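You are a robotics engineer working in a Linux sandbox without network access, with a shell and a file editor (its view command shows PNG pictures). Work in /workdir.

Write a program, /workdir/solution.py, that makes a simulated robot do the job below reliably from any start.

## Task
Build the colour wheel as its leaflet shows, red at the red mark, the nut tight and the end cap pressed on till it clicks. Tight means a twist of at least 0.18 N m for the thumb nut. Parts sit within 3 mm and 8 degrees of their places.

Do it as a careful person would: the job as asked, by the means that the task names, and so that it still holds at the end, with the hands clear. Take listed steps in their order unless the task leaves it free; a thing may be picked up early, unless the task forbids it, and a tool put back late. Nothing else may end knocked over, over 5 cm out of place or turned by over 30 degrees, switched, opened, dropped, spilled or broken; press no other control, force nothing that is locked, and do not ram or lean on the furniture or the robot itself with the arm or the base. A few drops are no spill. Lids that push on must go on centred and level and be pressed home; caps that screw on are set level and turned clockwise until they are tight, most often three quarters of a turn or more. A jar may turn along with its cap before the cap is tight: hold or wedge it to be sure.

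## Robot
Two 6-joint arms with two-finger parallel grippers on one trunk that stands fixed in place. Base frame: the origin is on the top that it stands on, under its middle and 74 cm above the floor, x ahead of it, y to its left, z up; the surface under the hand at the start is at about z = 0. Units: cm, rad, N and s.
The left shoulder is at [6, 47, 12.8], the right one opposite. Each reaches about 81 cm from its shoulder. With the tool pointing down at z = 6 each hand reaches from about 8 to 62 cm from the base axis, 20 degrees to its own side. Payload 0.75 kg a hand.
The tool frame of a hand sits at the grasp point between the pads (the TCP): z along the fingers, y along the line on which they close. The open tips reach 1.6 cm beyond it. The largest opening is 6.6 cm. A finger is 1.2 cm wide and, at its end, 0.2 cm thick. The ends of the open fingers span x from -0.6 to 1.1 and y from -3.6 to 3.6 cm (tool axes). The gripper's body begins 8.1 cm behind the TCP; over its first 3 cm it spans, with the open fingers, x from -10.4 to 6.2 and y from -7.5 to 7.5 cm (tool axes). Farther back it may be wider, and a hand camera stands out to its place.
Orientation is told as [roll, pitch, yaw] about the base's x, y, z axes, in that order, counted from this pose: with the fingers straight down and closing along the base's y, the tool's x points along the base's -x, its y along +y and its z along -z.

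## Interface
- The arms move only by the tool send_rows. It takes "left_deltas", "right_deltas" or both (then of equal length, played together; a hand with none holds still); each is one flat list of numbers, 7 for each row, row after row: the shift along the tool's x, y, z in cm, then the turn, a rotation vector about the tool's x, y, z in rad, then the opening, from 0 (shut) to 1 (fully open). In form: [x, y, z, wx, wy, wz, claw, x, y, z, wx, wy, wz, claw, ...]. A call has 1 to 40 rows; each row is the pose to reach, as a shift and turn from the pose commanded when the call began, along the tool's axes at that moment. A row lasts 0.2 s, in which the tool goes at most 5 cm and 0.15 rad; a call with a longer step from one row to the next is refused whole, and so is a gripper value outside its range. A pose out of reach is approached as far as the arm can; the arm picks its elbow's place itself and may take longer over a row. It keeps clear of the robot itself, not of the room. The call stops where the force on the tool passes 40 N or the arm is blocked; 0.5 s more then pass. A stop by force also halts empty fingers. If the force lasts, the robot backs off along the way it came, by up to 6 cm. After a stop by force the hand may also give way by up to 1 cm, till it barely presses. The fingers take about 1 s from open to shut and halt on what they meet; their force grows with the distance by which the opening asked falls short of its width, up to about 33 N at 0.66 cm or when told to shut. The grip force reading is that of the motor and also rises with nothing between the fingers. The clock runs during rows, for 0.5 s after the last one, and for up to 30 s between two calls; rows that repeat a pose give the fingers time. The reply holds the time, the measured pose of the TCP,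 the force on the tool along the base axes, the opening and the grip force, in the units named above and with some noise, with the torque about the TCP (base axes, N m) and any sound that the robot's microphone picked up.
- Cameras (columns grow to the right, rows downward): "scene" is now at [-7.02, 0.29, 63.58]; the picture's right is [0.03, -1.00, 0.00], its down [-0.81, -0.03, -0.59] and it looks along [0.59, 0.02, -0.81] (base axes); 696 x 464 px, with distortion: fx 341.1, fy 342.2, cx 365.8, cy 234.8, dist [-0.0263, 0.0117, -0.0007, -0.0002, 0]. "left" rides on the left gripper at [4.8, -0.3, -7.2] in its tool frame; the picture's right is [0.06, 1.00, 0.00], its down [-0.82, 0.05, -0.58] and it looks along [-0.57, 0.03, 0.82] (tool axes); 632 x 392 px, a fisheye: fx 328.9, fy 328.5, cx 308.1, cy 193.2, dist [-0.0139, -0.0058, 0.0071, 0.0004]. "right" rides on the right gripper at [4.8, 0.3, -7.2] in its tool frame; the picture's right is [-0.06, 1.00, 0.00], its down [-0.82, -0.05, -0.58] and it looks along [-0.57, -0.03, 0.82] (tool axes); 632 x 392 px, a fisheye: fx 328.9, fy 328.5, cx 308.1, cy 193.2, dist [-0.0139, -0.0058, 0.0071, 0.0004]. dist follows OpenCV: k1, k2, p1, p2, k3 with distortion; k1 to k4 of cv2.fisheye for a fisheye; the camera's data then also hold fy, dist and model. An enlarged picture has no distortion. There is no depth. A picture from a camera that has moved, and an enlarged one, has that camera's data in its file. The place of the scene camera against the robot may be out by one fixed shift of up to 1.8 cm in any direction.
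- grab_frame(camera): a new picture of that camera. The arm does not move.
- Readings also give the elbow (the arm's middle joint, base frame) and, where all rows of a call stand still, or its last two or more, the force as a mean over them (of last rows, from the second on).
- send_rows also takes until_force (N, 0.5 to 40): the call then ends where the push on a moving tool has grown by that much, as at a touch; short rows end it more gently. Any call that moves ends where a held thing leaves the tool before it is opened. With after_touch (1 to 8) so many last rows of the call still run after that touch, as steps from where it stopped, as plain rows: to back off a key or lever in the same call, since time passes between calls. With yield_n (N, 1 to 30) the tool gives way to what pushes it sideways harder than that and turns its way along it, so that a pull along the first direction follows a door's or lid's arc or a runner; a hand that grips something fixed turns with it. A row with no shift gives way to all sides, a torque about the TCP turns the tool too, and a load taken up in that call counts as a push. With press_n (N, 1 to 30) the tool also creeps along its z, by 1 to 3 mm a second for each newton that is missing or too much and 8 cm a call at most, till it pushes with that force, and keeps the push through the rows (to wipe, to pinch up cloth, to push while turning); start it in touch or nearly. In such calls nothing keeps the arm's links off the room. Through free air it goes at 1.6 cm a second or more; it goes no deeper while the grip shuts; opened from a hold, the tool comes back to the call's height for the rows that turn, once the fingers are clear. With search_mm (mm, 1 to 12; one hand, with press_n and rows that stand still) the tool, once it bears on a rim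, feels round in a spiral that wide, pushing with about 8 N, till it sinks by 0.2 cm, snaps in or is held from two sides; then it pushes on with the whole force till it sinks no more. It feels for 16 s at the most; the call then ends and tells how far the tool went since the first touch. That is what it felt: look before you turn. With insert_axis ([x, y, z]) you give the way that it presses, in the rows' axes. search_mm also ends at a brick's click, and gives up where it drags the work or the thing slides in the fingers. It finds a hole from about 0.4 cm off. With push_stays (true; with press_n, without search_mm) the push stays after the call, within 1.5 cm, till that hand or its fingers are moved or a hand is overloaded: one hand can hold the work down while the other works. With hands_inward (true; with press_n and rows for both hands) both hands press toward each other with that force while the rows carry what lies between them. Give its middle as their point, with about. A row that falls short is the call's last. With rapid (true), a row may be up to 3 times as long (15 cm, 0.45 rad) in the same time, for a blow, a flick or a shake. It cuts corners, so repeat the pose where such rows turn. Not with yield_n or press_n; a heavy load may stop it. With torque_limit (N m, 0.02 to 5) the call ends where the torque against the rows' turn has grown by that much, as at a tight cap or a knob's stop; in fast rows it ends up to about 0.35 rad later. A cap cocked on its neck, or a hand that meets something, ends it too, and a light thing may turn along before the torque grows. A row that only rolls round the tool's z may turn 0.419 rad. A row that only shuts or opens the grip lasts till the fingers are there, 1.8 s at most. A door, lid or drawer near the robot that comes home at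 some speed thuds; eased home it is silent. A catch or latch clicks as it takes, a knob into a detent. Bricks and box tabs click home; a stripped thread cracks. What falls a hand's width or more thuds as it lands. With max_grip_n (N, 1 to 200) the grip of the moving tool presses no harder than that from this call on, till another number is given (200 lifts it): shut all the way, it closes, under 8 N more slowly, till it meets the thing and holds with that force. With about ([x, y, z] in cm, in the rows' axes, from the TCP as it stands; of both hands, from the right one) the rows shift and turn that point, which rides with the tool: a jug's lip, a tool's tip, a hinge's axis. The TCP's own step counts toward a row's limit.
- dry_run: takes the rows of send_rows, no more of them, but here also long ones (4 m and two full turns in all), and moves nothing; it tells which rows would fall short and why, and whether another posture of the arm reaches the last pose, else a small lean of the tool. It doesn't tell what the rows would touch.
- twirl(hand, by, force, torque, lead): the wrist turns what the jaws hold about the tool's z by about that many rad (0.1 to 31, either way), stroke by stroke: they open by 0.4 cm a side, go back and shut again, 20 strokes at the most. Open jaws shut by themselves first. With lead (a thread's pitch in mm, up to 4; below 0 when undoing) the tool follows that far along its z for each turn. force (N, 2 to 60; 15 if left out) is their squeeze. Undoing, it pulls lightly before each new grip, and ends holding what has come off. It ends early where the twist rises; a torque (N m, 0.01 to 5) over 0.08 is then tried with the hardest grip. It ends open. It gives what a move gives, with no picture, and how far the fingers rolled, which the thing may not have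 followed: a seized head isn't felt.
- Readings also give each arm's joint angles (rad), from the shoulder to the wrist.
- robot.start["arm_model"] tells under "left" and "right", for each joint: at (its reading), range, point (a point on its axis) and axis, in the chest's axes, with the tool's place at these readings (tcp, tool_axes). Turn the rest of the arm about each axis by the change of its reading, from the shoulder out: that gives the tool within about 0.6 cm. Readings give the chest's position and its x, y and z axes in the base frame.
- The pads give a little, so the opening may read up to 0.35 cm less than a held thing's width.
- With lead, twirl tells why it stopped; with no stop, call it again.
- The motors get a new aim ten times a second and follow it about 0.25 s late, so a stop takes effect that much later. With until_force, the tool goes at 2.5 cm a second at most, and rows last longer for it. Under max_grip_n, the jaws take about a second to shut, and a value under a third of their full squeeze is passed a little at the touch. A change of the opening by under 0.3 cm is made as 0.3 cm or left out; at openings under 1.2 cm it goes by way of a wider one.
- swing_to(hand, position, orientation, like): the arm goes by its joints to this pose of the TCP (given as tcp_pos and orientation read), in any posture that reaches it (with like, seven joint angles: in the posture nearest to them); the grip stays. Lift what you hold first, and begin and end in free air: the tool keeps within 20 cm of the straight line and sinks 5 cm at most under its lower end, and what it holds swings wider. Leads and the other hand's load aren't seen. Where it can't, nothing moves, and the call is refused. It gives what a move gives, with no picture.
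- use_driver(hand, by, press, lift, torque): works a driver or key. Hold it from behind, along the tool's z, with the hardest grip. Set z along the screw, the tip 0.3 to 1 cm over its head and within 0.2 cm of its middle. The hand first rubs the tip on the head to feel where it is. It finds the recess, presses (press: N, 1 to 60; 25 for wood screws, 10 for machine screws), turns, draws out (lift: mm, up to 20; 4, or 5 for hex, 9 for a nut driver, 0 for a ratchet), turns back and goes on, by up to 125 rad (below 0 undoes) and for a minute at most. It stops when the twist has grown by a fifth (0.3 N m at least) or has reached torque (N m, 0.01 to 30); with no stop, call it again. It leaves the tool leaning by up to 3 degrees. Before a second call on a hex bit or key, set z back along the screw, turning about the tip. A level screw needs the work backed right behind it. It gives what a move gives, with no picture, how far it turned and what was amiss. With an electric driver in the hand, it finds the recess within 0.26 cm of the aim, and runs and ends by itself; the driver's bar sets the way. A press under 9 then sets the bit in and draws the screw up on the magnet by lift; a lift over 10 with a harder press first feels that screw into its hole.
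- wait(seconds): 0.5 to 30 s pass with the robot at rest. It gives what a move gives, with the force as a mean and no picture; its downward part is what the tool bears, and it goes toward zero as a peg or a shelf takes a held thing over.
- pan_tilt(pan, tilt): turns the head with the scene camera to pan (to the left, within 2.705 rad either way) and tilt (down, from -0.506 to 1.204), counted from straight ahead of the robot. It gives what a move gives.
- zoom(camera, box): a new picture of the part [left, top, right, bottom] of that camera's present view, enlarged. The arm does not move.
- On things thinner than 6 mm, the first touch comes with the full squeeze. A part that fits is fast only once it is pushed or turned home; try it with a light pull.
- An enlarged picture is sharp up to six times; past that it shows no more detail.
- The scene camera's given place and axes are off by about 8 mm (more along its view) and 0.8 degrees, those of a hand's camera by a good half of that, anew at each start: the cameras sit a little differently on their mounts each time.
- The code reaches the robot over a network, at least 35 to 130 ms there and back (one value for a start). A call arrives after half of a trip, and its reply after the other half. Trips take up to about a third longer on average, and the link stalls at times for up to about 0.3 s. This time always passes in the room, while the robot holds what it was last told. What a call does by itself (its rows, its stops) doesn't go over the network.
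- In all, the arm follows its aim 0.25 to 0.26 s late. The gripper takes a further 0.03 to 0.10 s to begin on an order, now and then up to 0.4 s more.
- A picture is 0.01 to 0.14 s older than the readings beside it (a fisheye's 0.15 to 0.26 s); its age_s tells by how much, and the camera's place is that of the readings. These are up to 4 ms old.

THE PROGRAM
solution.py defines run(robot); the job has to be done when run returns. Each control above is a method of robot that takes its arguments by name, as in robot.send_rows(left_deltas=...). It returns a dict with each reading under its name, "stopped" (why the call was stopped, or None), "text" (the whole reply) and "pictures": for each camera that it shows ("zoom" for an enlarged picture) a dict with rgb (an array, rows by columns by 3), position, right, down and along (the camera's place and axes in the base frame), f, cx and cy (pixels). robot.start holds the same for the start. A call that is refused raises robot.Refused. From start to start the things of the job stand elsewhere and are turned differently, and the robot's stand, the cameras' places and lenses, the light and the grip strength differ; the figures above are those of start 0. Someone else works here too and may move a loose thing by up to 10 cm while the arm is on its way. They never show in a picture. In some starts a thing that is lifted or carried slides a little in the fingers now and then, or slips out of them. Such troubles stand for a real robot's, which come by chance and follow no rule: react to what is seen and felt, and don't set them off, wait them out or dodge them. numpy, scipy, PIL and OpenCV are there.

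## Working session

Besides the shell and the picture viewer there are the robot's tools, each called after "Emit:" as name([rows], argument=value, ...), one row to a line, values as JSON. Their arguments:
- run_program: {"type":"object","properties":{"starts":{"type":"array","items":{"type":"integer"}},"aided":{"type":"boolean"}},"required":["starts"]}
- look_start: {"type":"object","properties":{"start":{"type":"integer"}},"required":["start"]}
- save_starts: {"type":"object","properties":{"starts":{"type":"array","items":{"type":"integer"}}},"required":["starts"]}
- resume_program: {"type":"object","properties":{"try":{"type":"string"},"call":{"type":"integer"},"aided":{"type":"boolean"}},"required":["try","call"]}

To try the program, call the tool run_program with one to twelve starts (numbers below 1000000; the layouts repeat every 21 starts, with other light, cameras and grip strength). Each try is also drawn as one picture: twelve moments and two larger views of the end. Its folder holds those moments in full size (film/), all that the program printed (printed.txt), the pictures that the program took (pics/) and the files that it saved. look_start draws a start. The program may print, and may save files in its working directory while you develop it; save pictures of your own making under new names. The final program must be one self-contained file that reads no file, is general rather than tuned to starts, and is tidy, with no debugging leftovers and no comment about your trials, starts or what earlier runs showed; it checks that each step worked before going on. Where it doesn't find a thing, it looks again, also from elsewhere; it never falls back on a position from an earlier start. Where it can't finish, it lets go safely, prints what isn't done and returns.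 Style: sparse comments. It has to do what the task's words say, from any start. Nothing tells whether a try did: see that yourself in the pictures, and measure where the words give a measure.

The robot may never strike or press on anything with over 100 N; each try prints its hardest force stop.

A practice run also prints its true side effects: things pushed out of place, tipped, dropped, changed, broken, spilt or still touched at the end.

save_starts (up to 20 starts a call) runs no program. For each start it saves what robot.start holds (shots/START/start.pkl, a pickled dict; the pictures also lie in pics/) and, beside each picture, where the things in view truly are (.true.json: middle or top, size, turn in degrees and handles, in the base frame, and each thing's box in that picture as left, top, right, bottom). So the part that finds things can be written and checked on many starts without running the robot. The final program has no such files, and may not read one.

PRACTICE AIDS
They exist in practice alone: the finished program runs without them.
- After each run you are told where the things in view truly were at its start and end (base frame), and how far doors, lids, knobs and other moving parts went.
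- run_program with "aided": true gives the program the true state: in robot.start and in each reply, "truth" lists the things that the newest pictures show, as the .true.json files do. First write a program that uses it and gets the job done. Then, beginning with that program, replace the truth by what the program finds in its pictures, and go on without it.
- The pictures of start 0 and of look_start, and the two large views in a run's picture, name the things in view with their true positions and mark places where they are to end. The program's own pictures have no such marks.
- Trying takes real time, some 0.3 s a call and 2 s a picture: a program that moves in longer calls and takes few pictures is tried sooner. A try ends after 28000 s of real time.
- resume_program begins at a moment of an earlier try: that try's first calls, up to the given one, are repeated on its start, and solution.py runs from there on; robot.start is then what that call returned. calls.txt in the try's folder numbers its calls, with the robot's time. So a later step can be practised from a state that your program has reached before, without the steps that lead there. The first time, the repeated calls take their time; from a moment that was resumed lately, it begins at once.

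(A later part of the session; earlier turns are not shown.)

```bash
cd /workdir/dev && sed -n 401,760p src/f_build.py
```

```text
    def take(self, part, grip):
        arm = self.active
        hold = inv(arm.tool) @ part.lies
        arm.jaws(0)
        note("width", arm.width, arm.reply[arm.side + "_grip_force"])
        if not holds(arm, grip):
            part.lies = None
            raise Trouble(f"the {part.name} was not gripped")
        hold[1, 3] = inv(grip.tool)[1, 3]
        self.held, self.grip, self.hold, part.lies = part, grip, hold, None
        self.lift()

    def lift(self):
        on_post = self.on_post(self.active.tool @ self.hold)
        self.active.rise(POST_TOP + 1 - self.height if on_post else 2)

    # -------- putting down

    def inspect(self, view):
        """Measures how the part sits in the hand, and masks it in the picture. True if the hold is still good."""
        arm, part, grip = self.active, self.held, self.grip
        if not holds(arm, grip):
            raise Trouble(f"the {part.name} slipped out")
        guess = inv(view.mount) @ self.hold
        sigma = (0.3, 0.3, 0.2, 0.08, 0.08, 0.08) if grip.rough else (0.3, 0.05, 0.15, 0.02, 0.05, 0.03)
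        T, share, count = view.fit_shape(part.shape, guess, sigma, (16, 8, 4, 3, 2))
        if share < 0.7:
            wide = view.fit_shape(part.shape, guess, np.maximum(sigma, (0.7, 0.1, 0.5, 0, 0.25, 0)), (60, 30, 15, 8, 4, 3, 2))
            T, share, count = max((T, share, count), wide, key=lambda fit: fit[1])
        note("hold", unpose(inv(guess) @ T), share, count)
        if share < 0.45:
            return False
        view.cover(part.shape, T, HIDDEN, margin=3)
        self.hold = view.mount @ T @ pose(rz=0 if part.shape.spin else -yaw_of(inv(guess) @ T))
        slid = unpose(grip.tool @ self.hold)
        return abs(slid[0]) < 0.8 and -0.45 < slid[2] < 0.5 and norm(slid[3:]) < 0.15

    def let_go(self, clearance, rise):
        arm = self.active
        arm.jaws(self.held.shape.width + clearance)
        arm.rise(rise)
        if arm.squeeze > 8:
            raise Trouble(f"the {self.held.name} stuck in the fingers")
        self.held = None

    def set_down(self, spot):
        arm, part = self.active, self.held
        self.travel(arm, raised(spot, 2.5) @ self.grip.tool)
        self.inspect(arm.look())
        goal = spot @ inv(self.hold)
        if arm.joints(raised(goal, 2)) is None:
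            goal = spot @ self.grip.tool
            goal = raised(goal, spot[2, 3] - apply(goal @ self.hold, part.shape.outline)[:, 2].min())
        arm.glide(raised(goal, 0.5))
        arm.glide(raised(goal, -0.2), 0.2, free=False)
        part.lies = at_height(arm.tool @ self.hold, spot[2, 3])
        note("set down", unpose(inv(spot) @ arm.tool @ self.hold))
        self.let_go(1.2, 3)

    def put_aside(self):
        heights = self.obstacles(self.held)
        cost, spots = self.effort(self.active, self.grip, self.spots(self.held.shape, heights[1]), 4, heights)
        self.set_down(spots[(cost + 0.1 * norm((spots - self.active.tool)[:, :2, 3], axis=1)).argmin()])

    def over(self, seat, z, out=0.0):
        """The tool's pose that holds the part at a height z over the wheel, and out from its seat."""
        return self.wheel @ at_height(seat, z) @ pose(y=out) @ inv(self.hold)

    @property
    def height(self):
        return (inv(self.wheel) @ self.active.tool @ self.hold)[2, 3]

    def lower(self, z):
        self.active.glide(raised(self.active.tool, z - self.height), 0.15, free=False)

    def take_aim(self, seat, z, out=0.0):
        """Brings the part over its seat and looks at both."""
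        arm = self.active
        for _ in range(3):
            if norm(arm.miss(self.over(seat, z, out))[:2]) > 1:
                self.travel(arm, self.over(seat, z, out))
            else:
                arm.glide(self.over(seat, z, out))
            view = arm.look()
            if not self.inspect(view):
                raise Trouble(f"the {self.held.name} slid in the fingers")
            self.sight_wheel(view)
            if norm(arm.miss(self.over(seat, z, out))) < 1:
                return
        raise Trouble(f"the {self.held.name} did not get over its place")

    def fit_block(self, seat):
        """Lowers a block between its neighbours, a little outward where there is room, and then onto its pegs."""
        arm, shape = self.active, self.held.shape
        between = 1.3 if shape is COLOUR_BLOCK else 1.8
        for _ in range(4):
            self.take_aim(seat, shape.height + 0.9, 0.3)
            arm.glide(self.over(seat, shape.height + 0.4, 0.3), 0.3)
            arm.settle(self.over(seat, shape.height + 0.4, 0.3), 0.15, 0.25, self.hold[:3, 3], 3)
            note("over", self.off(seat))
            arm.glide(self.over(seat, between + 0.1, 0.3), 0.3)
            note("between", self.off(seat))
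            if self.height > between + 0.6:
                continue
            arm.glide(self.over(seat, between), 0.15)
            arm.settle(self.over(seat, between), 0.08, 0.25, self.hold[:3, 3], 4)
            note("aimed", self.off(seat))
            self.lower(0.3)
            note("in", self.off(seat))
            if PEG_TOP - 0.3 < self.height < PEG_TOP:
                arm.bear(5)
            if self.height > PEG_TOP - 0.3:
                arm.search(6, 3)
                note("searched", self.off(seat))
            if 0.05 < self.height <= PEG_TOP - 0.3:
                self.lower(-0.25)
                note("down", self.off(seat))
            if self.height < 0.25:
                return self.let_go(0.4, 3 if shape is COLOUR_BLOCK else POST_TOP - 1)
            arm.rise(shape.height + 0.6 - self.height)
        raise Trouble(f"the {self.held.name} did not go onto its pegs")

    def thread(self, seat):
        """Starts the held part on the post."""
        arm = self.active
        for _ in range(4):
            self.take_aim(seat, POST_TOP + 1)
            arm.glide(self.over(seat, POST_TOP + 0.35), 0.3)
            arm.settle(self.over(seat, POST_TOP + 0.35), 0.08, 0.25, self.hold[:3, 3], 4)
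            note("aimed", self.off(seat))
            self.lower(POST_TOP - 0.8)
            note("in", self.off(seat), arm.reply[arm.side + "_ft_force"])
            sunk = self.height < POST_TOP - 0.35 or arm.search(4, 4)
            note("searched", self.off(seat), arm.reply[arm.side + "_ft_force"])
            if sunk and self.height < POST_TOP - 0.35 and norm((inv(self.wheel) @ arm.tool @ self.hold)[:2, 3]) < 0.9:
                return
            arm.rise(POST_TOP + 1 - self.height)
        raise Trouble(f"the {self.held.name} did not go onto the post")

    def slide_down(self, seat, z):
        arm = self.active
        self.wheel[:2, 3] = (arm.tool @ self.hold)[:2, 3]
        for _ in range(7):
            if self.height > z + 0.12:
                arm.glide(self.over(seat, max(self.height - 2.5, z - 0.25)), 0.3, free=self.height > z + 2.5)
                note("slid", self.off(seat), arm.reply[arm.side + "_ft_force"])

    def fit(self, seat):
        """Sets the held part on its seat, lets go and looks where it is."""
        arm, part = self.active, self.held
        self.aim = self.wheel @ seat @ self.grip.tool
        if part.shape.spin > PI:
            self.fit_block(seat)
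        else:
            self.thread(seat)
            self.slide_down(seat, {NUT: THREAD, CAP: seat[2, 3] + 0.3}.get(part.shape, seat[2, 3]))
            self.let_go(1.0, OVER_POST - arm.tool[2, 3])
        view = arm.look()
        self.sight_wheel(view, part)
        part.lies = self.sight_on_wheel(view, part)

    def grip_nut(self, nut, roll, off_axis):
        """Takes the nut anew, with the wrist rolled back. It turns true on the tool's axis, but holds best mid-pad."""
        arm = self.active
        arm.jaws(NUT.width + 1.4)
        arm.roll(roll, 0.4)
        nut.lies = self.sight_on_wheel(arm.look(), nut)
        if nut.lies is None:
            raise Trouble("the thumb nut was not seen on the post")
        self.wheel[:2, 3] = nut.lies[:2, 3]
        goal = pose(*nut.lies[:3, 3], rz=yaw_of(arm.tool @ DOWN)) @ pose(off_axis, 0, NUT_GRIP) @ DOWN
        if norm(arm.miss(goal)) > 1:
            arm.glide(raised(goal, 0.2))
        arm.settle(goal, 0.15, 0.25, (0, 0, 1), 4)
        arm.jaws(0)
        if abs(arm.width - NUT.width + 0.15) > 0.35:
            raise Trouble("the thumb nut was not gripped")

    def try_twist(self, friction):
        """Turns on in small steps till the nut resists enough or creeps out of the grip. Returns the twist that it held."""
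        arm, twists = self.active, [0.0]
        arm.bear(NUT_BEAR)
        start = arm.tool
        for _ in range(14):
            arm.roll(arm.rolled + 0.08, 0.03)
            twists.append(arm.twist - friction)
            if np.mean(twists[-2:]) > TWIST + 0.1 or twists[-1] > 0.36 or norm(arm.miss(start)[:2]) > 0.55:
                break
        note("tight", np.round(twists, 2).tolist(), friction, arm.miss(start))
        arm.ease()
        return max(np.convolve(twists, (0.5, 0.5)).max(), max(twists) - 0.07)

    def tighten(self, nut):
        """Screws the nut down stroke by stroke, bearing on it so that the wheel's base does not turn along."""
        arm, idle = self.go_over(self.wheel[:2, 3], OVER_POST), [0.1]
        for _ in range(14):
            self.grip_nut(nut, -ROLL, 0.05)
            arm.bear(NUT_BEAR)
            note("bear", arm.reply[arm.side + "_ft_force"], unpose(inv(self.wheel) @ arm.tool @ DOWN))
            if arm.roll(ROLL, 0.2, torque_limit=0.06):
                idle.append(arm.twist)
                note("stroke", arm.twist, arm.width, arm.reply[arm.side + "_ft_force"], apply(inv(self.wheel) @ arm.tool, (0, 0, 0)))
                arm.ease()
                continue
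            self.grip_nut(nut, min(arm.rolled, 1.5), PAD_X - 0.05)
            twist = self.try_twist(np.median(idle))
            if twist > TWIST + 0.04 and (nut.lies - self.wheel @ nut.seat)[2, 3] < 0.25:
                self.twist = twist
                arm.jaws(NUT.width + 1.4)
                return arm.rise(OVER_POST - arm.tool[2, 3])
        raise Trouble("the thumb nut did not get tight")

    def press(self, cap):
        """Presses the cap home with the shut fingertips."""
        arm = self.go_over(self.wheel[:2, 3], OVER_POST + 0.7)
        view = arm.look()
        self.sight_wheel(view, cap)
        cap.lies = self.sight_on_wheel(view, cap)
        if cap.lies is None:
            raise Trouble("the end cap was not seen on the post")
        arm.jaws(0)
        top = self.wheel @ cap.seat @ pose(z=CAP_TOP, rz=yaw_of(inv(self.wheel) @ arm.tool @ DOWN)) @ DOWN @ pose(-PAD_X, 0, -TIP)
        arm.settle(raised(top, 0.9), 0.1, 0.25, (PAD_X, 0, TIP), 4)
        arm.glide(raised(arm.tool, arm.miss(top)[2]), 0.2, free=False)
        for force in (12, 19, 26, 33):
            if force == 12 or not self.clicked():
                arm.bear(force)
                note("pressed", unpose(inv(top) @ arm.tool), arm.reply[arm.side + "_ft_force"], arm.width)
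        arm.ease()
        arm.rise(1.5)
        arm.jaws(FULL_OPEN)
        cap.lies = self.sight_on_wheel(arm.look(), cap)
        if cap.lies is None or not self.clicked():
            raise Trouble("the end cap did not click")

    def clicked(self):
        return any(arm.snapped for arm in self.arms)

    def off(self, seat):
        return unpose(inv(self.wheel @ at_height(seat, 0)) @ self.active.tool @ self.hold)

    # -------- step by step

    def seek(self, part):
        """Looks for a part on the table and on the wheel, from the head and then with the hands."""
        if self.active:
            self.park(self.active)
        self.follow_wheel()
        centre = self.wheel[:2, 3]
        self.survey([part], self.whole_table())
        if part.lies is None:
            view = self.go_over(centre, OVER_POST + 1).look()
            self.sight_wheel(view)
            part.lies = self.sight_on_wheel(view, part)
        if part.lies is None:
            self.park(self.active)
            part.lies = self.find([(self.close_up(centre, (16, 16)), centre, (12, 12), PEG_TOP)], part, 0.35)
        for x, y in ((-6, -20), (8, -30), (-6, 25), (8, 35)):
            if part.lies is None:
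                self.survey([part], [(self.go_over((x, y), 13).look(), (x, y), (16, 16), BOARD)])
        if part.lies is None:
            part.missed = []
            raise Trouble(f"the {part.name} was not found")

    def attempt(self, part):
        sought = part.lies is None
        if sought:
            self.seek(part)
        if not self.arrived(part):
            grip, source, target, then = self.choose(part)
            if then is None:
                part.lies = None  # shut fingers hide the part, so the head has to look before and after a push
                if sought:
                    self.shove(part, grip, source)
            elif self.approach(part, grip, source):
                self.take(part, grip)
                then(target)
        if self.arrived(part):
            if part.shape is NUT:
                self.tighten(part)
            elif part.shape is CAP:
                self.press(part)
            part.lies = None
            self.placed.append(part)

    def recover(self):
        """Gets the hand free and empty after a step went wrong."""
        arm = self.active
        if self.held:
            arm.jaws(0)
        if self.held and holds(arm, self.grip):
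            self.lift()
        else:
            self.held = None
            arm.jaws(max(arm.width + 0.5, arm.claw * FULL_OPEN) if arm.claw else arm.width + 1.2)
            arm.rise(OVER_POST - arm.tool[2, 3])
        if self.wheel_lost:
            arm.rise(OVER_POST + 3 - arm.tool[2, 3])
            self.park(arm)
            self.follow_wheel()
        if self.held:
            self.put_aside()

    def assemble(self, part):
        troubled = False
        for arm in self.arms:
            arm.setbacks, arm.snapped = [], False
        for _ in range(16):
            try:
                if troubled and self.active:
                    self.recover()
                troubled, self.aim = False, None
                self.attempt(part)
            except self.setback as trouble:
                print(f"Trying again: {trouble}")
                note("TROUBLE", trouble)
                troubled = True
                if self.aim is not None:
                    self.active.setbacks.append((self.aim, 3))
            if part in self.placed:
                return
        raise Trouble(f"the {part.name} could not be fitted")

    def prepare(self):
        """Calibrates both arms on the wheel, anew if it is moved meanwhile, and finds the parts."""
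        for _ in range(3):
            try:
                for arm in self.arms:
                    self.park(arm)
                view = self.set_frame()
                for arm in self.arms:
                    self.calibrate(arm)
                    self.park(arm)
                if not self.follow_wheel():
                    self.table = Table(view, self.arms[0].base, [arm.shoulder for arm in self.arms])
                    return self.survey(self.parts, self.whole_table())
            except Trouble as trouble:
                print(f"Trying again: {trouble}")
        raise Trouble("the arms could not be calibrated")

    def withdraw(self):
        """Sets down what is still held and takes the hand clear."""
        for step in (self.recover, self.recover, lambda: self.park(self.active)) if self.active else ():
            try:
                step()
            except self.setback as trouble:
                print(f"While withdrawing: {trouble}")


def holds(arm, grip):
    return abs(arm.width - grip.shape.width + 0.1) < 0.4


def nearest_turn(shape, T, like):
    """The same pose of a symmetric shape, turned as nearly like another as can be."""
    turn = wrap(yaw_of(like) - yaw_of(T))
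    return T @ pose(rz=shape.spin * round(turn / shape.spin) if shape.spin else turn)
```

```bash
cd /workdir/dev && ls ../runs/026_start13 | head; grep -n "" ../runs/026_start13/notes.txt | awk -F'#' '{split($2,a," "); if (a[1]>=495 && a[1]<=565) print}' | grep -v "miss" | cut -c1-200; cat v.py; cat lib.py
```

```text
calls.txt
film
film.png
log.pkl
notes.txt
pics
printed.txt
solution.py
412:#495 wheel [-0.03 -0.16 -0.04  0.1   0.07  0.17] 0.91 310
413:#495 on wheel pointer [-0.17  0.05  0.   -0.62 -0.28 -0.26] 0.71 0.73
414:#495 on wheel pointer [ -0.1   -0.13  -0.01   0.08  -0.27 -15.85] 0.32 0.46
415:#495 on wheel pointer [-0.18  0.05  0.01 -0.57 -0.23 -0.23] 0.71 0.73
416:#495 on wheel pointer [ -0.21   0.01  -0.06  -0.22  -0.4  -21.3 ] 0.38 0.38
417:#495 on wheel pointer [-0.17  0.03 -0.05 -0.12 -0.31 23.45] 0.27 0.38
418:#495 on wheel pointer [ -0.01   0.03   0.01  -0.     0.12 -38.98] 0.21 0.34
419:#495 on wheel pointer [-0.21  0.01 -0.07 -0.15 -0.41 29.09] 0.45 0.39
420:#495 on wheel pointer [ -0.16  -0.12  -0.05   0.25  -0.13 -50.04] 0.36 0.39
421:#495 on wheel pointer [-0.36  0.24 -0.15 -0.37 -0.21 57.75] 0.34 0.26
422:#495 on wheel pointer [ -0.25  -0.08  -0.01   0.36   0.29 -61.43] 0.36 0.25
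423:#495 on wheel pointer [-0.21 -0.01 -0.11 -0.35 -0.12 66.34] 0.4 0.28
424:#495 on wheel pointer [ -0.21  -0.03  -0.02   0.67   0.11 -73.68] 0.22 0.28
425:#495 on wheel pointer [-0.24  0.13 -0.09 -0.48 -0.19 72.04] 0.33 0.27
426:#495 on wheel pointer [ -0.14   0.08  -0.01   0.25  -0.11 -84.8 ] 0.22 0.24
427:#495 on wheel pointer [-0.27 -0.01 -0.08  0.12  0.29 79.49] 0.25 0.24
428:#495 CHECKPOINT 13
429:#495 way [0, 1] [0] 1
430:#498 plan collar 3.48 right [0.3  0.   1.78 0.   0.   0.  ] [  2.39 -17.31  -1.79  -0.06  -0.2   30.03] [  0.    0.    4.6  -0.   -0.  -15. ] fit 24.0
431:#498 way [0, 1] [0] 1
432:#501 found collar 0.82 [  2.37 -17.27  -1.78  -0.01  -0.18  30.02]
433:#503 close [  2.37 -17.28  -1.82  -0.1    0.05  30.04] 0.94 0.67
435:#506 at grip [-0.01  0.13  0.01 -0.02 -0.05 -0.09]
436:#507 width 2.08 33.2
437:#508 way [0, 5, 15, 1] [0, 0, 0] 39
438:#511 hold [ 0.01  0.06  0.04 -0.14  0.07  0.  ] 0.98 60
439:#511 wheel [-0.05 -0.15 -0.03  0.16 -0.    0.26] 0.9 305
442:#513 aimed [-0.07  0.01  8.62  0.02  0.21 -0.13]
443:#514 in [-0.09  0.04  7.61  0.02  0.21 -0.1 ] [7.2, 10.9, 1.7]
444:#514 searched [-0.09  0.04  7.61  0.02  0.21 -0.1 ] [7.2, 10.9, 1.7]
445:#515 slid [ 0.05  0.01  5.1   0.24 -0.08  0.07] [2.1, 1.4, 3.0]
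446:#516 slid [ 0.03  0.    4.63  0.02 -0.08 -0.1 ] [-2.3, -7.0, 3.5]
447:#519 wheel [-0.07 -0.13 -0.04  0.19 -0.04  0.25] 0.89 335
448:#519 on wheel collar [ 0.15 -0.03  0.16  0.28  0.24 -0.08] 0.58 0.23
449:#519 way [0, 1] [0] 1
450:#522 follow [-0.09 -0.09  0.14  0.16  0.07  0.2 ] 0.84
451:#528 found collar 0.57 [23.32 35.02 -1.77  0.08  0.37  0.2 ]
452:#528 way [0, 1] [0] 1
453:#531 plan collar 64.36 left [ -0.22   0.     1.96   0.   -20.05   0.  ] [23.32 35.02 -1.77  0.08  0.37  0.2 ] [ -0.   -0.    4.6  -0.    0.  -75. ] fit 28.22
454:#531 way [0, 1] [0] 1
455:#534 found collar 0.36 [23.09 34.87 -1.96 -0.11  0.66  0.03]
456:#534 TROUBLE the collar is not where it was
457:#536 way [0, 1] [0] 1
458:#539 follow [-0.08 -0.09  0.13  0.18  0.03  0.19] 0.83
459:#545 found collar 0.58 [23.32 35.02 -1.77  0.09  0.35  0.2 ]
460:#546 plan collar 65.84 left [ -0.22   0.     1.96   0.   -20.05   0.  ] [23.32 35.02 -1.77  0.09  0.35  0.2 ] [ -0.   -0.    4.6  -0.    0.  -75. ] fit 28.21
461:#546 way [0, 1] [0] 1
462:#549 found collar 0.32 [23.44 35.02 -1.69  0.11  0.21  0.03]
463:#549 TROUBLE the collar is not where it was
464:#551 way [0, 1] [0] 1
465:#554 follow [-0.08 -0.09  0.13  0.16  0.01  0.21] 0.84
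466:#560 found collar 0.44 [ 21.71  41.14  -2.32 -27.92  22.71  -5.92]
467:#560 TROUBLE no hand can bring the collar to its place
468:#561 way [0, 1] [0] 1
469:#564 follow [-0.08 -0.09  0.13  0.17  0.02  0.2 ] 0.84
import sys; sys.path.insert(0,'/workdir/dev')
from lib import *
ims=[]
for a in sys.argv[1:]:
    run,calls=a.split(':'); d=runlog(run)
    for c in calls.split(','):
        v=view_of(run,int(c),d); items=[]
        for call,name,r,args,sh in d['views']:
            if call==int(c) and sh: items.append((r[0],globals()[sh].edges(v,r[0])))
        ims.append(draw(v,items[-1:],1))
grid(ims,min(len(ims),2 if len(ims)<5 else 3))
import os,glob,json,pickle,sys
from PIL import Image
_d=os.path.dirname(os.path.abspath(__file__))
note=lambda *a:None
exec(compile(''.join(open(f).read() for f in sorted(glob.glob(_d+'/src/*.py'))),'sol','exec'))
np.set_printoptions(suppress=True,precision=3,linewidth=170)
def load(path):
    d=json.load(open(path+'.json')); d['rgb']=np.array(Image.open(path+'.png').convert('RGB')); return d
def draw(v,items,s=2,mask=True):
    im=v.image.copy()
    if mask: im[v.levels>=HIDDEN,2]+=50
    im=cv2.resize(np.clip(im,0,255).astype(np.uint8),None,fx=s,fy=s,interpolation=cv2.INTER_CUBIC)
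    for T,P in items:
        for u in v.project(apply(T,P[:,:3])):
            cv2.circle(im,tuple(np.rint(((u+.5)*s-.5)*8).astype(int).tolist()),6,(0,255,0),-1,cv2.LINE_AA,3)
    return im
def grid(ims,cols,out='/tmp/a.png'):
    H=max(i.shape[0] for i in ims); W=max(i.shape[1] for i in ims); rows=-(-len(ims)//cols)
    o=np.zeros((rows*H,cols*W,3),np.uint8)
    for k,i in enumerate(ims): o[k//cols*H:k//cols*H+i.shape[0],k%cols*W:k%cols*W+i.shape[1]]=i
    Image.fromarray(o).save(out)
import types
def runlog(run): return pickle.load(open(f'{_d}/../runs/{run}/log.pkl','rb'))
def view_of(run,call,d=None):
    d=d or runlog(run); calls=[d['call0']+i for i,l in enumerate(d['log'],1) if l[0] in('zoom','grab_frame')]
    fs=sorted(glob.glob(f'{_d}/../runs/{run}/pics/*.json'),key=lambda f:int(os.path.basename(f).split('_')[0])); f=fs[len(fs)-len(calls)+calls.index(call)][:-5]
    v=View(load(f)); v.__dict__.update(d['poses'].get(call,{}))
    if getattr(v,'mount',None) is not None: v.cover_fingers(inv(v.mount),v.width)
    return v
def table_of(d):
    t=Table.__new__(Table); t.__dict__.update(d["table"]); t.surface=t.floor; A=d["states"]["ready"]["arms"]; t.robot=[(FOOT,A[0]["base"])]+[(h,A[0]["base"]@pose(*a["shoulder"][:2])) for a in A for h in (MOUNT,SHOULDER)]; return t
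```

```bash
cd /workdir/dev && export OMP_NUM_THREADS=1 OPENBLAS_NUM_THREADS=1 && python v.py 026_start13:519,495,534,501 && grep -h "on wheel collar" ../runs/02[3-6]*/notes.txt | cut -c1-120
```

```text
#538 on wheel collar [ 0.01 -0.07  0.13  0.33  0.15 -0.07] 0.91 0.58
#736 on wheel collar [ 0.02  0.02  0.12 -0.05  0.02 -0.04] 0.93 0.43
#558 on wheel collar [-0.06  0.04  0.1   0.07  0.08 -0.05] 0.9 0.43
#584 on wheel collar [ 0.02 -0.03  0.06 -0.34 -0.08  0.06] 0.95 0.82
#525 on wheel collar [-0.03 -0.02  0.13  0.14 -0.05  0.  ] 0.88 0.48
#512 on wheel collar [-0.02  0.02  0.15  0.47 -0.43 -0.04] 0.93 0.51
#606 on wheel collar [-0.    0.01  0.17  0.14  0.16 -0.13] 0.88 0.47
#611 on wheel collar [-0.01  0.01  0.08 -0.02 -0.37  0.13] 0.89 0.75
#598 on wheel collar [ 0.02 -0.07  0.13  0.33  0.12  0.08] 0.84 0.69
#519 on wheel collar [ 0.15 -0.03  0.16  0.28  0.24 -0.08] 0.58 0.23
#567 on wheel collar [-0.01 -0.02  0.1   0.02 -0.04 -0.06] 0.95 0.77
#545 on wheel collar [-0.05 -0.11  0.14  0.29  0.01 -0.  ] 0.93 0.59
#692 on wheel collar [-0.01 -0.1   0.2   0.67 -0.23  0.11] 0.94 0.65
#495 on wheel collar [-0.   -0.04  0.12  0.46 -0.35 -0.18] 0.94 0.84
```

View /tmp/a.png

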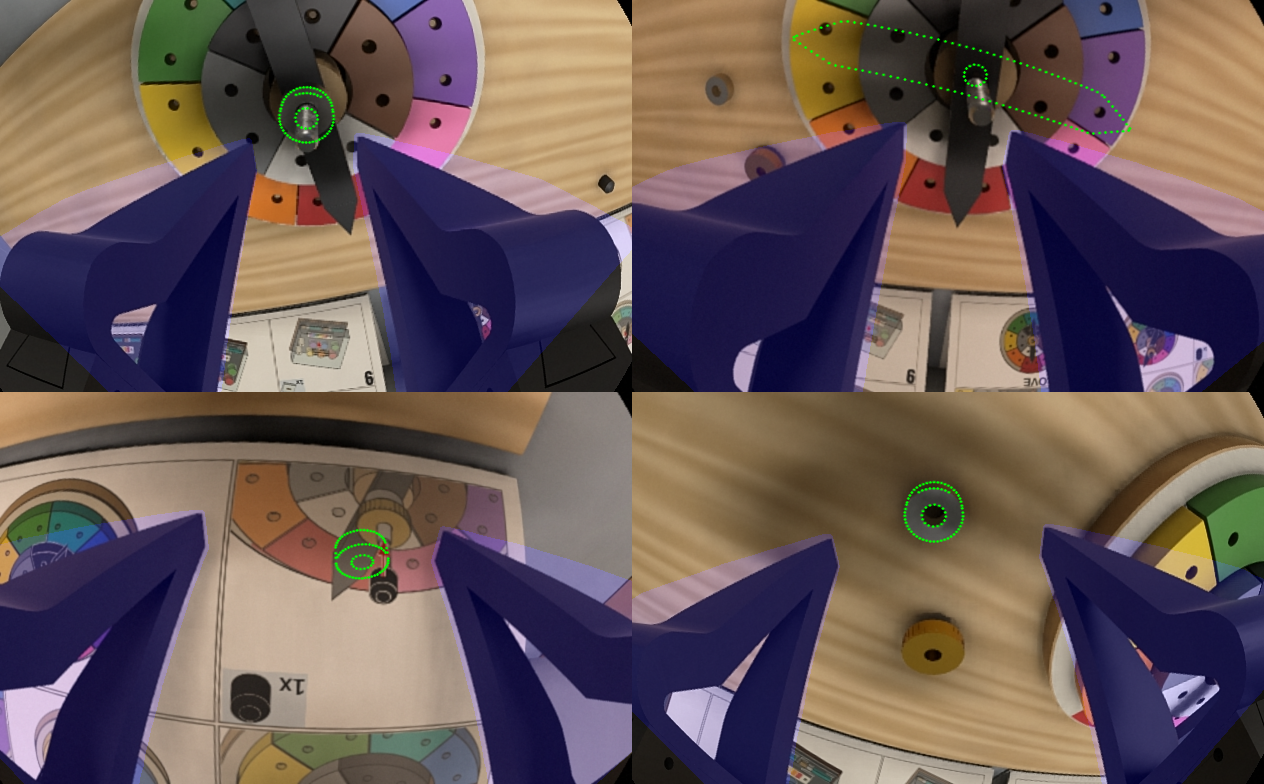

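```bash
cd /workdir/dev && cat > n.sh <<'E'
#!/bin/bash
awk -v a=$2 -v b=$3 '{n=substr($1,2)+0; if (n>=a && n<=b) print}' ../runs/$1/notes.txt | grep -v -E "${4:-zzzz}" | cut -c1-210
E
chmod +x n.sh; ./n.sh 026_start19 215 275 "way|miss"; sed -n 228,240p ../runs/026_start19/calls.txt | cut -c1-200
```

```text
#217 aimed [-0.04 -0.1   1.31 -0.18  0.66  0.44]
#218 in [ 0.18 -0.2   1.09 -0.6  -0.22  0.45]
#219 STOP stopped in row 2 (right hand): it sank and bears again, or is held from two sides; the commanded pose is now the measured one
#219 TEXT the right tool went since the first touch: [-0.23, -0.21, -1.13]
#219 searched [ 0.01  0.01 -0.05 -0.75 -1.31 -0.14]
#222 wheel [-0.04  0.03 -0.08  0.23  0.14  0.03] 0.83 269
#222 on wheel teal block [-0.04 -0.02  0.06 -0.59  0.86 -0.49] 0.98 0.93
#222 CHECKPOINT 4
#225 plan blue block 11.57 left [0.3  0.   1.95 0.   0.   0.  ] [-14.13  33.57  -2.61   0.81  -0.9  -70.58] [-5.26  5.26  0.   -0.   -0.   45.  ] fit 5.85
#228 found blue block 0.95 [-14.15  33.54  -2.82   0.98  -0.65 -70.27]
#230 close [-14.15  33.55  -2.8    0.77  -0.11 -70.58] 0.94 0.91
#236 STOP stopped in row 2 (left hand): the force on the tool passed its limit at 53 N (the readings are from after the stop); the commanded pose is now the measured one
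#236 TEXT stops so far: 1, the hardest at 53 N
#237 TEXT stops so far: 1, the hardest at 53 N
#237 at grip [-0.41  0.13 -0.45 -0.1  -0.65 -0.26]
#237 TROUBLE the fingers did not get down beside the blue block
#238 TEXT stops so far: 1, the hardest at 53 N
#239 TEXT stops so far: 1, the hardest at 53 N
#240 plan blue block 13.6 left [-1.33 -0.11  1.95  0.    0.   12.61] [-14.15  33.55  -2.8    0.77  -0.11 -70.58] [ -6.   31.   -1.8   0.    0.  -45. ] set_down 4.76
#242 TEXT stops so far: 1, the hardest at 53 N
#243 found blue block 0.94 [-14.16  33.54  -2.81   0.48  -0.08 -70.61]
#244 TEXT stops so far: 1, the hardest at 53 N
#245 close [-14.16  33.53  -2.82   0.68   0.12 -70.72] 0.93 0.91
#246 TEXT stops so far: 1, the hardest at 53 N
#247 TEXT stops so far: 1, the hardest at 53 N
#248 TEXT stops so far: 1, the hardest at 53 N
#248 at grip [-0.1  -0.02  0.04 -0.02  0.04  0.01]
#249 TEXT stops so far: 1, the hardest at 53 N
#249 width 3.89 33.2
#250 TEXT stops so far: 1, the hardest at 53 N
#252 TEXT stops so far: 1, the hardest at 53 N
#253 hold [ 0.04  0.1   0.03 -0.35  0.12 -0.49] 0.94 103
#254 TEXT stops so far: 1, the hardest at 53 N
#255 TEXT stops so far: 1, the hardest at 53 N
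#255 set down [-0.02 -0.08 -0.11  0.05  0.25  0.21]
#256 TEXT stops so far: 1, the hardest at 53 N
#257 TEXT stops so far: 1, the hardest at 53 N
#258 plan blue block 3.24 left [0.3  0.   1.95 0.   0.   0.  ] [ -6.07  30.96  -1.8    0.14   0.22 -44.79] [-5.26  5.26  0.   -0.   -0.   45.  ] fit 12.44
#260 TEXT stops so far: 1, the hardest at 53 N
#261 found blue block 0.92 [ -6.08  30.98  -1.89   0.69  -0.11 -44.88]
#262 TEXT stops so far: 1, the hardest at 53 N
#263 close [ -6.05  30.97  -1.89   0.67  -0.12 -44.84] 0.94 0.95
#264 TEXT stops so far: 1, the hardest at 53 N
#265 TEXT stops so far: 1, the hardest at 53 N
#266 TEXT stops so far: 1, the hardest at 53 N
#267 TEXT stops so far: 1, the hardest at 53 N
#267 at grip [ 0.08 -0.06  0.05  0.27 -0.    0.13]
#268 TEXT stops so far: 1, the hardest at 53 N
#268 width 3.92 32.4
#269 TEXT stops so far: 1, the hardest at 53 N
#271 TEXT stops so far: 1, the hardest at 53 N
#272 hold [ 0.06  0.04  0.07 -0.42  0.56 -1.24] 0.86 102
#272 wheel [-0.04 -0.07 -0.04  0.21  0.17 -0.12] 0.74 81
#273 TEXT stops so far: 1, the hardest at 53 N
#274 TEXT stops so far: 1, the hardest at 53 N
#274 over [-0.11  0.27  1.87  0.28  0.31 -0.09]
#275 TEXT stops so far: 1, the hardest at 53 N
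#275 between [ 0.13  0.31  1.3   0.06 -0.19 -0.13]
228 406.9 s grab_frame
229 408.5 s send_rows
230 408.8 s grab_frame
231 410.0 s send_rows
232 411.2 s send_rows
233 412.3 s send_rows
234 413.9 s send_rows
235 414.8 s send_rows
236 415.7 s send_rows
237 416.7 s send_rows
238 417.6 s send_rows
239 421.4 s send_rows
240 423.3 s dry_run
```

```bash
cd /workdir/dev && ./n.sh 026_start19 345 520 "way|miss"
```

```text
#345 TEXT stops so far: 1, the hardest at 53 N
#346 TEXT stops so far: 1, the hardest at 53 N
#346 aimed [-0.07 -0.03  1.5   0.07 -0.11  0.11]
#347 TEXT stops so far: 1, the hardest at 53 N
#347 in [-0.05 -0.03  0.04  0.05  0.18  0.08]
#348 TEXT stops so far: 1, the hardest at 53 N
#349 TEXT stops so far: 1, the hardest at 53 N
#350 wheel [-0.04 -0.07 -0.05  0.21  0.11 -0.09] 0.65 158
#350 on wheel pink block [-0.07 -0.02  0.08  0.02  0.16  0.15] 0.88 0.93
#350 CHECKPOINT 7
#351 plan white block 21.51 left [  0.06   0.     3.43   0.   -11.46   0.  ] [   3.01   18.64   -1.83    0.22    0.27 -132.29] [  3.76  -0.     0.     0.    -0.   -90.  ] fit 24.51
#353 TEXT stops so far: 1, the hardest at 53 N
#354 found white block 0.93 [   2.97   18.54   -1.86    0.14   -0.09 -132.08]
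#355 TEXT stops so far: 1, the hardest at 53 N
#356 close [   2.98   18.53   -1.84    0.27   -0.32 -132.09] 0.95 0.93
#357 TEXT stops so far: 1, the hardest at 53 N
#358 TEXT stops so far: 1, the hardest at 53 N
#359 TEXT stops so far: 1, the hardest at 53 N
#359 at grip [-0.04 -0.03 -0.01 -0.12  0.09 -0.01]
#360 TEXT stops so far: 1, the hardest at 53 N
#360 width 3.16 33.4
#361 TEXT stops so far: 1, the hardest at 53 N
#363 STOP stopped in row 6 (left hand): the held thing left the tool; the commanded pose is now the measured one
#363 TEXT stops so far: 1, the hardest at 53 N
#363 TROUBLE a part slipped out of the left hand
#364 TEXT stops so far: 1, the hardest at 53 N
#365 TEXT stops so far: 1, the hardest at 53 N
#366 TEXT stops so far: 1, the hardest at 53 N
#368 TEXT stops so far: 1, the hardest at 53 N
#369 follow [-0.05  0.05  0.07  0.29  0.09 -0.02] 0.84
#375 found white block 0.93 [   2.07   19.47   -1.82    0.21   -0.07 -131.96]
#376 plan white block 21.64 left [ -0.53   0.     3.31 -17.97   0.   179.1 ] [   2.07   19.47   -1.82    0.21   -0.07 -131.96] [  3.76  -0.     0.     0.    -0.   -90.  ] fit 23.14
#378 TEXT stops so far: 1, the hardest at 53 N
#379 found white block 0.97 [   1.94   19.41   -1.85   -0.85   -0.04 -131.86]
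#380 TEXT stops so far: 1, the hardest at 53 N
#381 close [   1.92   19.41   -1.83   -1.13    0.36 -131.84] 0.99 0.96
#382 TEXT stops so far: 1, the hardest at 53 N
#383 TEXT stops so far: 1, the hardest at 53 N
#384 TEXT stops so far: 1, the hardest at 53 N
#385 TEXT stops so far: 1, the hardest at 53 N
#386 TEXT stops so far: 1, the hardest at 53 N
#386 at grip [-0.05 -0.03 -0.    0.14 -0.24 -0.01]
#387 TEXT stops so far: 1, the hardest at 53 N
#387 width 3.16 32.7
#388 TEXT stops so far: 1, the hardest at 53 N
#390 TEXT stops so far: 1, the hardest at 53 N
#391 hold [-0.06  0.07  0.   -1.07  0.64 -1.36] 1.0 83
#391 wheel [-0.09 -0.11 -0.01  0.2   0.04 -0.05] 0.77 185
#392 TEXT stops so far: 1, the hardest at 53 N
#393 TEXT stops so far: 1, the hardest at 53 N
#393 over [ 0.03  0.15  3.01 -0.82  0.14  0.26]
#394 TEXT stops so far: 1, the hardest at 53 N
#394 between [ 0.08  0.33  2.1   0.38 -0.5   0.05]
#395 TEXT stops so far: 1, the hardest at 53 N
#396 TEXT stops so far: 1, the hardest at 53 N
#397 TEXT stops so far: 1, the hardest at 53 N
#398 TEXT stops so far: 1, the hardest at 53 N
#399 TEXT stops so far: 1, the hardest at 53 N
#399 aimed [-0.13  0.1   2.02 -0.3  -0.36  0.3 ]
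#400 TEXT stops so far: 1, the hardest at 53 N
#400 in [ 0.12  0.2   1.5  -0.38 -1.33  0.29]
#401 TEXT the left tool went since the first touch: [-0.78, -0.14, -0.03]
#401 TEXT stops so far: 1, the hardest at 53 N
#402 STOP stopped in row 2 (left hand): the force on the tool changed by as much as was asked; the commanded pose now lies on the row's line, as far along as the tool got
#402 TEXT stops so far: 1, the hardest at 53 N
#402 searched [ 0.27 -0.6   1.47 -0.8  -1.1  -1.39]
#403 TEXT stops so far: 1, the hardest at 53 N
#404 TEXT stops so far: 1, the hardest at 53 N
#405 hold [-0.02  0.    0.04  0.27  0.18  0.05] 0.98 81
#405 wheel [-0.55  0.28  0.08  0.27  0.02  0.21] 0.39 108
#405 wheel [-0.7   0.48  0.01  0.13  0.01 -0.77] 0.84 232
#406 TEXT stops so far: 1, the hardest at 53 N
#407 TEXT stops so far: 1, the hardest at 53 N
#407 over [ 0.01  0.32  3.08 -0.02 -0.05 -0.08]
#408 TEXT stops so far: 1, the hardest at 53 N
#408 between [-0.07  0.4   1.88  0.09 -0.17  0.11]
#409 TEXT stops so far: 1, the hardest at 53 N
#410 TEXT stops so far: 1, the hardest at 53 N
#411 TEXT stops so far: 1, the hardest at 53 N
#412 TEXT stops so far: 1, the hardest at 53 N
#413 TEXT stops so far: 1, the hardest at 53 N
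#413 aimed [-0.24  0.28  1.93 -0.03  0.22  0.28]
#414 TEXT stops so far: 1, the hardest at 53 N
#414 in [ 0.24  0.4   1.5   0.51 -1.13  0.04]
#415 TEXT the left tool went since the first touch: [-0.99, 0.16, 0.01]
#415 TEXT stops so far: 1, the hardest at 53 N
#416 STOP stopped in row 2 (left hand): the force on the tool changed by as much as was asked; the commanded pose now lies on the row's line, as far along as the tool got
#416 TEXT stops so far: 1, the hardest at 53 N
#416 searched [ 0.09 -0.59  1.48  0.11 -0.69  0.33]
#417 TEXT stops so far: 1, the hardest at 53 N
#418 TEXT stops so far: 1, the hardest at 53 N
#419 hold [ 0.02  0.01  0.01  0.06 -0.22  0.13] 1.0 83
#419 wheel [-1.07  0.66  0.31  0.14  0.02  0.05] 0.28 75
#419 wheel [-1.55  0.98 -0.03 -0.01  0.04 -1.68] 0.81 221
#420 TEXT stops so far: 1, the hardest at 53 N
#421 TEXT stops so far: 1, the hardest at 53 N
#422 TEXT stops so far: 1, the hardest at 53 N
#423 TEXT stops so far: 1, the hardest at 53 N
#423 over [-0.23  0.09  3.07 -0.25  0.82 -0.4 ]
#424 TEXT stops so far: 1, the hardest at 53 N
#424 between [ 0.33  0.28  2.04  0.06 -0.37 -0.53]
#425 TEXT stops so far: 1, the hardest at 53 N
#426 TEXT stops so far: 1, the hardest at 53 N
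#427 TEXT stops so far: 1, the hardest at 53 N
#428 TEXT stops so far: 1, the hardest at 53 N
#429 TEXT stops so far: 1, the hardest at 53 N
#429 aimed [-0.05  0.24  1.82  0.28 -0.11  0.05]
#430 TEXT stops so far: 1, the hardest at 53 N
#430 in [ 0.29  0.32  1.52  0.47 -1.18 -0.17]
#431 TEXT the left tool went since the first touch: [-0.33, 0.02, -0.02]
#431 TEXT stops so far: 1, the hardest at 53 N
#432 STOP stopped in row 2 (left hand): the force on the tool changed by as much as was asked; the commanded pose now lies on the row's line, as far along as the tool got
#432 TEXT stops so far: 1, the hardest at 53 N
#432 searched [ 0.32 -0.02  1.51 -0.09 -1.19 -0.46]
#433 TEXT stops so far: 1, the hardest at 53 N
#434 TEXT stops so far: 1, the hardest at 53 N
#435 hold [-0.05  0.01  0.02  0.05  0.85  0.08] 1.0 83
#435 wheel [-2.    1.39 -0.01 -0.07  0.04 -2.45] 0.82 225
#436 TEXT stops so far: 1, the hardest at 53 N
#437 TEXT stops so far: 1, the hardest at 53 N
#437 over [-0.05  0.31  3.12 -0.27 -0.23 -0.16]
#438 TEXT stops so far: 1, the hardest at 53 N
#438 between [-0.25  0.35  1.98 -0.4   0.26  0.21]
#439 TEXT stops so far: 1, the hardest at 53 N
#440 TEXT stops so far: 1, the hardest at 53 N
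#441 TEXT stops so far: 1, the hardest at 53 N
#442 TEXT stops so far: 1, the hardest at 53 N
#443 TEXT stops so far: 1, the hardest at 53 N
#443 aimed [-0.08  0.14  1.93 -1.03 -0.59  0.69]
#444 TEXT stops so far: 1, the hardest at 53 N
#444 in [ 0.26  0.27  1.49 -0.66 -1.61  0.61]
#445 TEXT the left tool went since the first touch: [-0.51, 0.0, -0.01]
#445 TEXT stops so far: 1, the hardest at 53 N
#446 STOP stopped in row 2 (left hand): the force on the tool changed by as much as was asked; the commanded pose now lies on the row's line, as far along as the tool got
#446 TEXT stops so far: 1, the hardest at 53 N
#446 searched [ 0.27 -0.26  1.49 -0.92 -1.34 -0.46]
#447 TEXT stops so far: 1, the hardest at 53 N
#447 TROUBLE the white block did not go onto its pegs
#448 TEXT stops so far: 1, the hardest at 53 N
#449 TEXT stops so far: 1, the hardest at 53 N
#451 TEXT stops so far: 1, the hardest at 53 N
#452 hold [-0.06 -0.01  0.02  0.43  0.69 -0.05] 1.0 83
#453 TEXT stops so far: 1, the hardest at 53 N
#454 TEXT stops so far: 1, the hardest at 53 N
#454 set down [ 0.1  -0.   -0.02  0.05 -0.18 -0.11]
#455 TEXT stops so far: 1, the hardest at 53 N
#456 TEXT stops so far: 1, the hardest at 53 N
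#457 plan white block 6.82 left [ -0.3   0.    3.3   0.    0.  180. ] [   3.96   15.91   -1.8    -0.14   -0.17 -112.61] [  3.76   0.     0.    -0.    -0.   -90.  ] fit 27.36
#459 TEXT stops so far: 1, the hardest at 53 N
#460 found white block 0.94 [   4.03   15.92   -1.84   -0.18    0.32 -112.44]
#461 TEXT stops so far: 1, the hardest at 53 N
#462 close [   4.02   15.92   -1.84   -0.33    0.32 -112.44] 0.95 0.93
#463 TEXT stops so far: 1, the hardest at 53 N
#464 TEXT stops so far: 1, the hardest at 53 N
#465 TEXT stops so far: 1, the hardest at 53 N
#466 TEXT stops so far: 1, the hardest at 53 N
#467 TEXT stops so far: 1, the hardest at 53 N
#467 at grip [-0.09  0.02  0.03  0.07 -0.34 -0.03]
#468 TEXT stops so far: 1, the hardest at 53 N
#468 width 3.13 33.0
#469 STOP stopped in row 4 (left hand): the held thing left the tool; the commanded pose is now the measured one
#469 TEXT stops so far: 1, the hardest at 53 N
#469 TROUBLE a part slipped out of the left hand
#470 TEXT stops so far: 1, the hardest at 53 N
#471 TEXT stops so far: 1, the hardest at 53 N
#472 TEXT stops so far: 1, the hardest at 53 N
#474 TEXT stops so far: 1, the hardest at 53 N
#475 follow [-2.6   2.02  0.13  0.54  0.03 -2.89] 0.83
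#481 found white block 0.99 [   3.51   16.22   -1.82    0.24   -0.64 -114.66]
#482 plan white block 5.4 left [0.3 0.  3.3 0.  0.  0. ] [   3.51   16.22   -1.82    0.24   -0.64 -114.66] [  3.76   0.     0.     0.     0.   -90.  ] fit 27.8
#484 TEXT stops so far: 1, the hardest at 53 N
#485 found white block 0.91 [   3.48   16.2    -1.81   -0.05    0.56 -114.39]
#486 TEXT stops so far: 1, the hardest at 53 N
#487 close [   3.47   16.21   -1.84   -0.09    0.2  -114.53] 0.89 0.95
#488 TEXT stops so far: 1, the hardest at 53 N
#489 TEXT stops so far: 1, the hardest at 53 N
#490 TEXT stops so far: 1, the hardest at 53 N
#491 TEXT stops so far: 1, the hardest at 53 N
#492 TEXT stops so far: 1, the hardest at 53 N
#492 at grip [ 0.04 -0.03  0.    0.28  0.03 -0.13]
#493 TEXT stops so far: 1, the hardest at 53 N
#493 width 3.16 33.5
#494 TEXT stops so far: 1, the hardest at 53 N
#496 TEXT stops so far: 1, the hardest at 53 N
#497 hold [ 0.02  0.17  0.07 -0.41 -0.1  -2.71] 0.92 105
#497 wheel [-2.59  1.88 -0.11 -0.12  0.03 -2.92] 0.68 146
#498 TEXT stops so far: 1, the hardest at 53 N
#498 over [-0.1   0.34  3.18  0.09  0.34 -0.16]
#499 TEXT stops so far: 1, the hardest at 53 N
#499 between [ 0.18  0.22  1.91 -0.21 -0.16  0.22]
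#500 TEXT stops so far: 1, the hardest at 53 N
#501 TEXT stops so far: 1, the hardest at 53 N
#502 TEXT stops so far: 1, the hardest at 53 N
#503 TEXT stops so far: 1, the hardest at 53 N
#504 TEXT stops so far: 1, the hardest at 53 N
#504 aimed [-0.15 -0.08  1.74  0.06  0.19  0.03]
#505 TEXT stops so far: 1, the hardest at 53 N
#505 in [-0.02 -0.18  1.24  0.1  -0.67  0.01]
#506 STOP stopped in row 2 (left hand): it sank and bears again, or is held from two sides; the commanded pose is now the measured one
#506 TEXT the left tool went since the first touch: [0.2, -0.02, -1.09]
#506 TEXT stops so far: 1, the hardest at 53 N
#506 searched [-0.02  0.02  0.15  0.34 -0.83  0.14]
#507 TEXT stops so far: 1, the hardest at 53 N
#507 down [ 0.04  0.09  0.27  0.34 -0.71  0.18]
#508 TEXT stops so far: 1, the hardest at 53 N
#509 TEXT stops so far: 1, the hardest at 53 N
#510 hold [-0.04 -0.01 -0.02 -0.18  0.99  0.18] 0.93 106
#510 wheel [-2.53  1.77 -0.12 -0.17  0.05 -3.09] 0.73 158
#511 TEXT stops so far: 1, the hardest at 53 N
#511 over [ 0.12  0.28  3.05 -0.34 -0.05  0.03]
#512 TEXT stops so far: 1, the hardest at 53 N
#512 between [-0.11  0.37  1.68 -0.24  0.36 -0.04]
#513 TEXT stops so far: 1, the hardest at 53 N
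#514 TEXT stops so far: 1, the hardest at 53 N
#514 aimed [ 0.04 -0.06  1.86 -0.03 -0.45 -0.02]
#515 TEXT stops so far: 1, the hardest at 53 N
#515 in [ 0.03 -0.12  1.2   0.23 -0.9  -0.02]
#516 STOP stopped in row 2 (left hand): it sank and bears again, or is held from two sides; the commanded pose is now the measured one
#516 TEXT the left tool went since the first touch: [0.15, 0.07, -1.1]
#516 TEXT stops so far: 1, the hardest at 53 N
#516 searched [ 0.04  0.01  0.11  0.45 -2.2  -0.17]
#517 TEXT stops so far: 1, the hardest at 53 N
#517 down [ 0.08  0.1   0.31  0.45 -2.08 -0.13]
#518 TEXT stops so far: 1, the hardest at 53 N
#519 TEXT stops so far: 1, the hardest at 53 N
#520 hold [-0.08 -0.02  0.03 -0.43  2.38  0.24] 0.92 104
#520 wheel [-2.39  1.58 -0.12 -0.26  0.03 -3.71] 0.73 160
```

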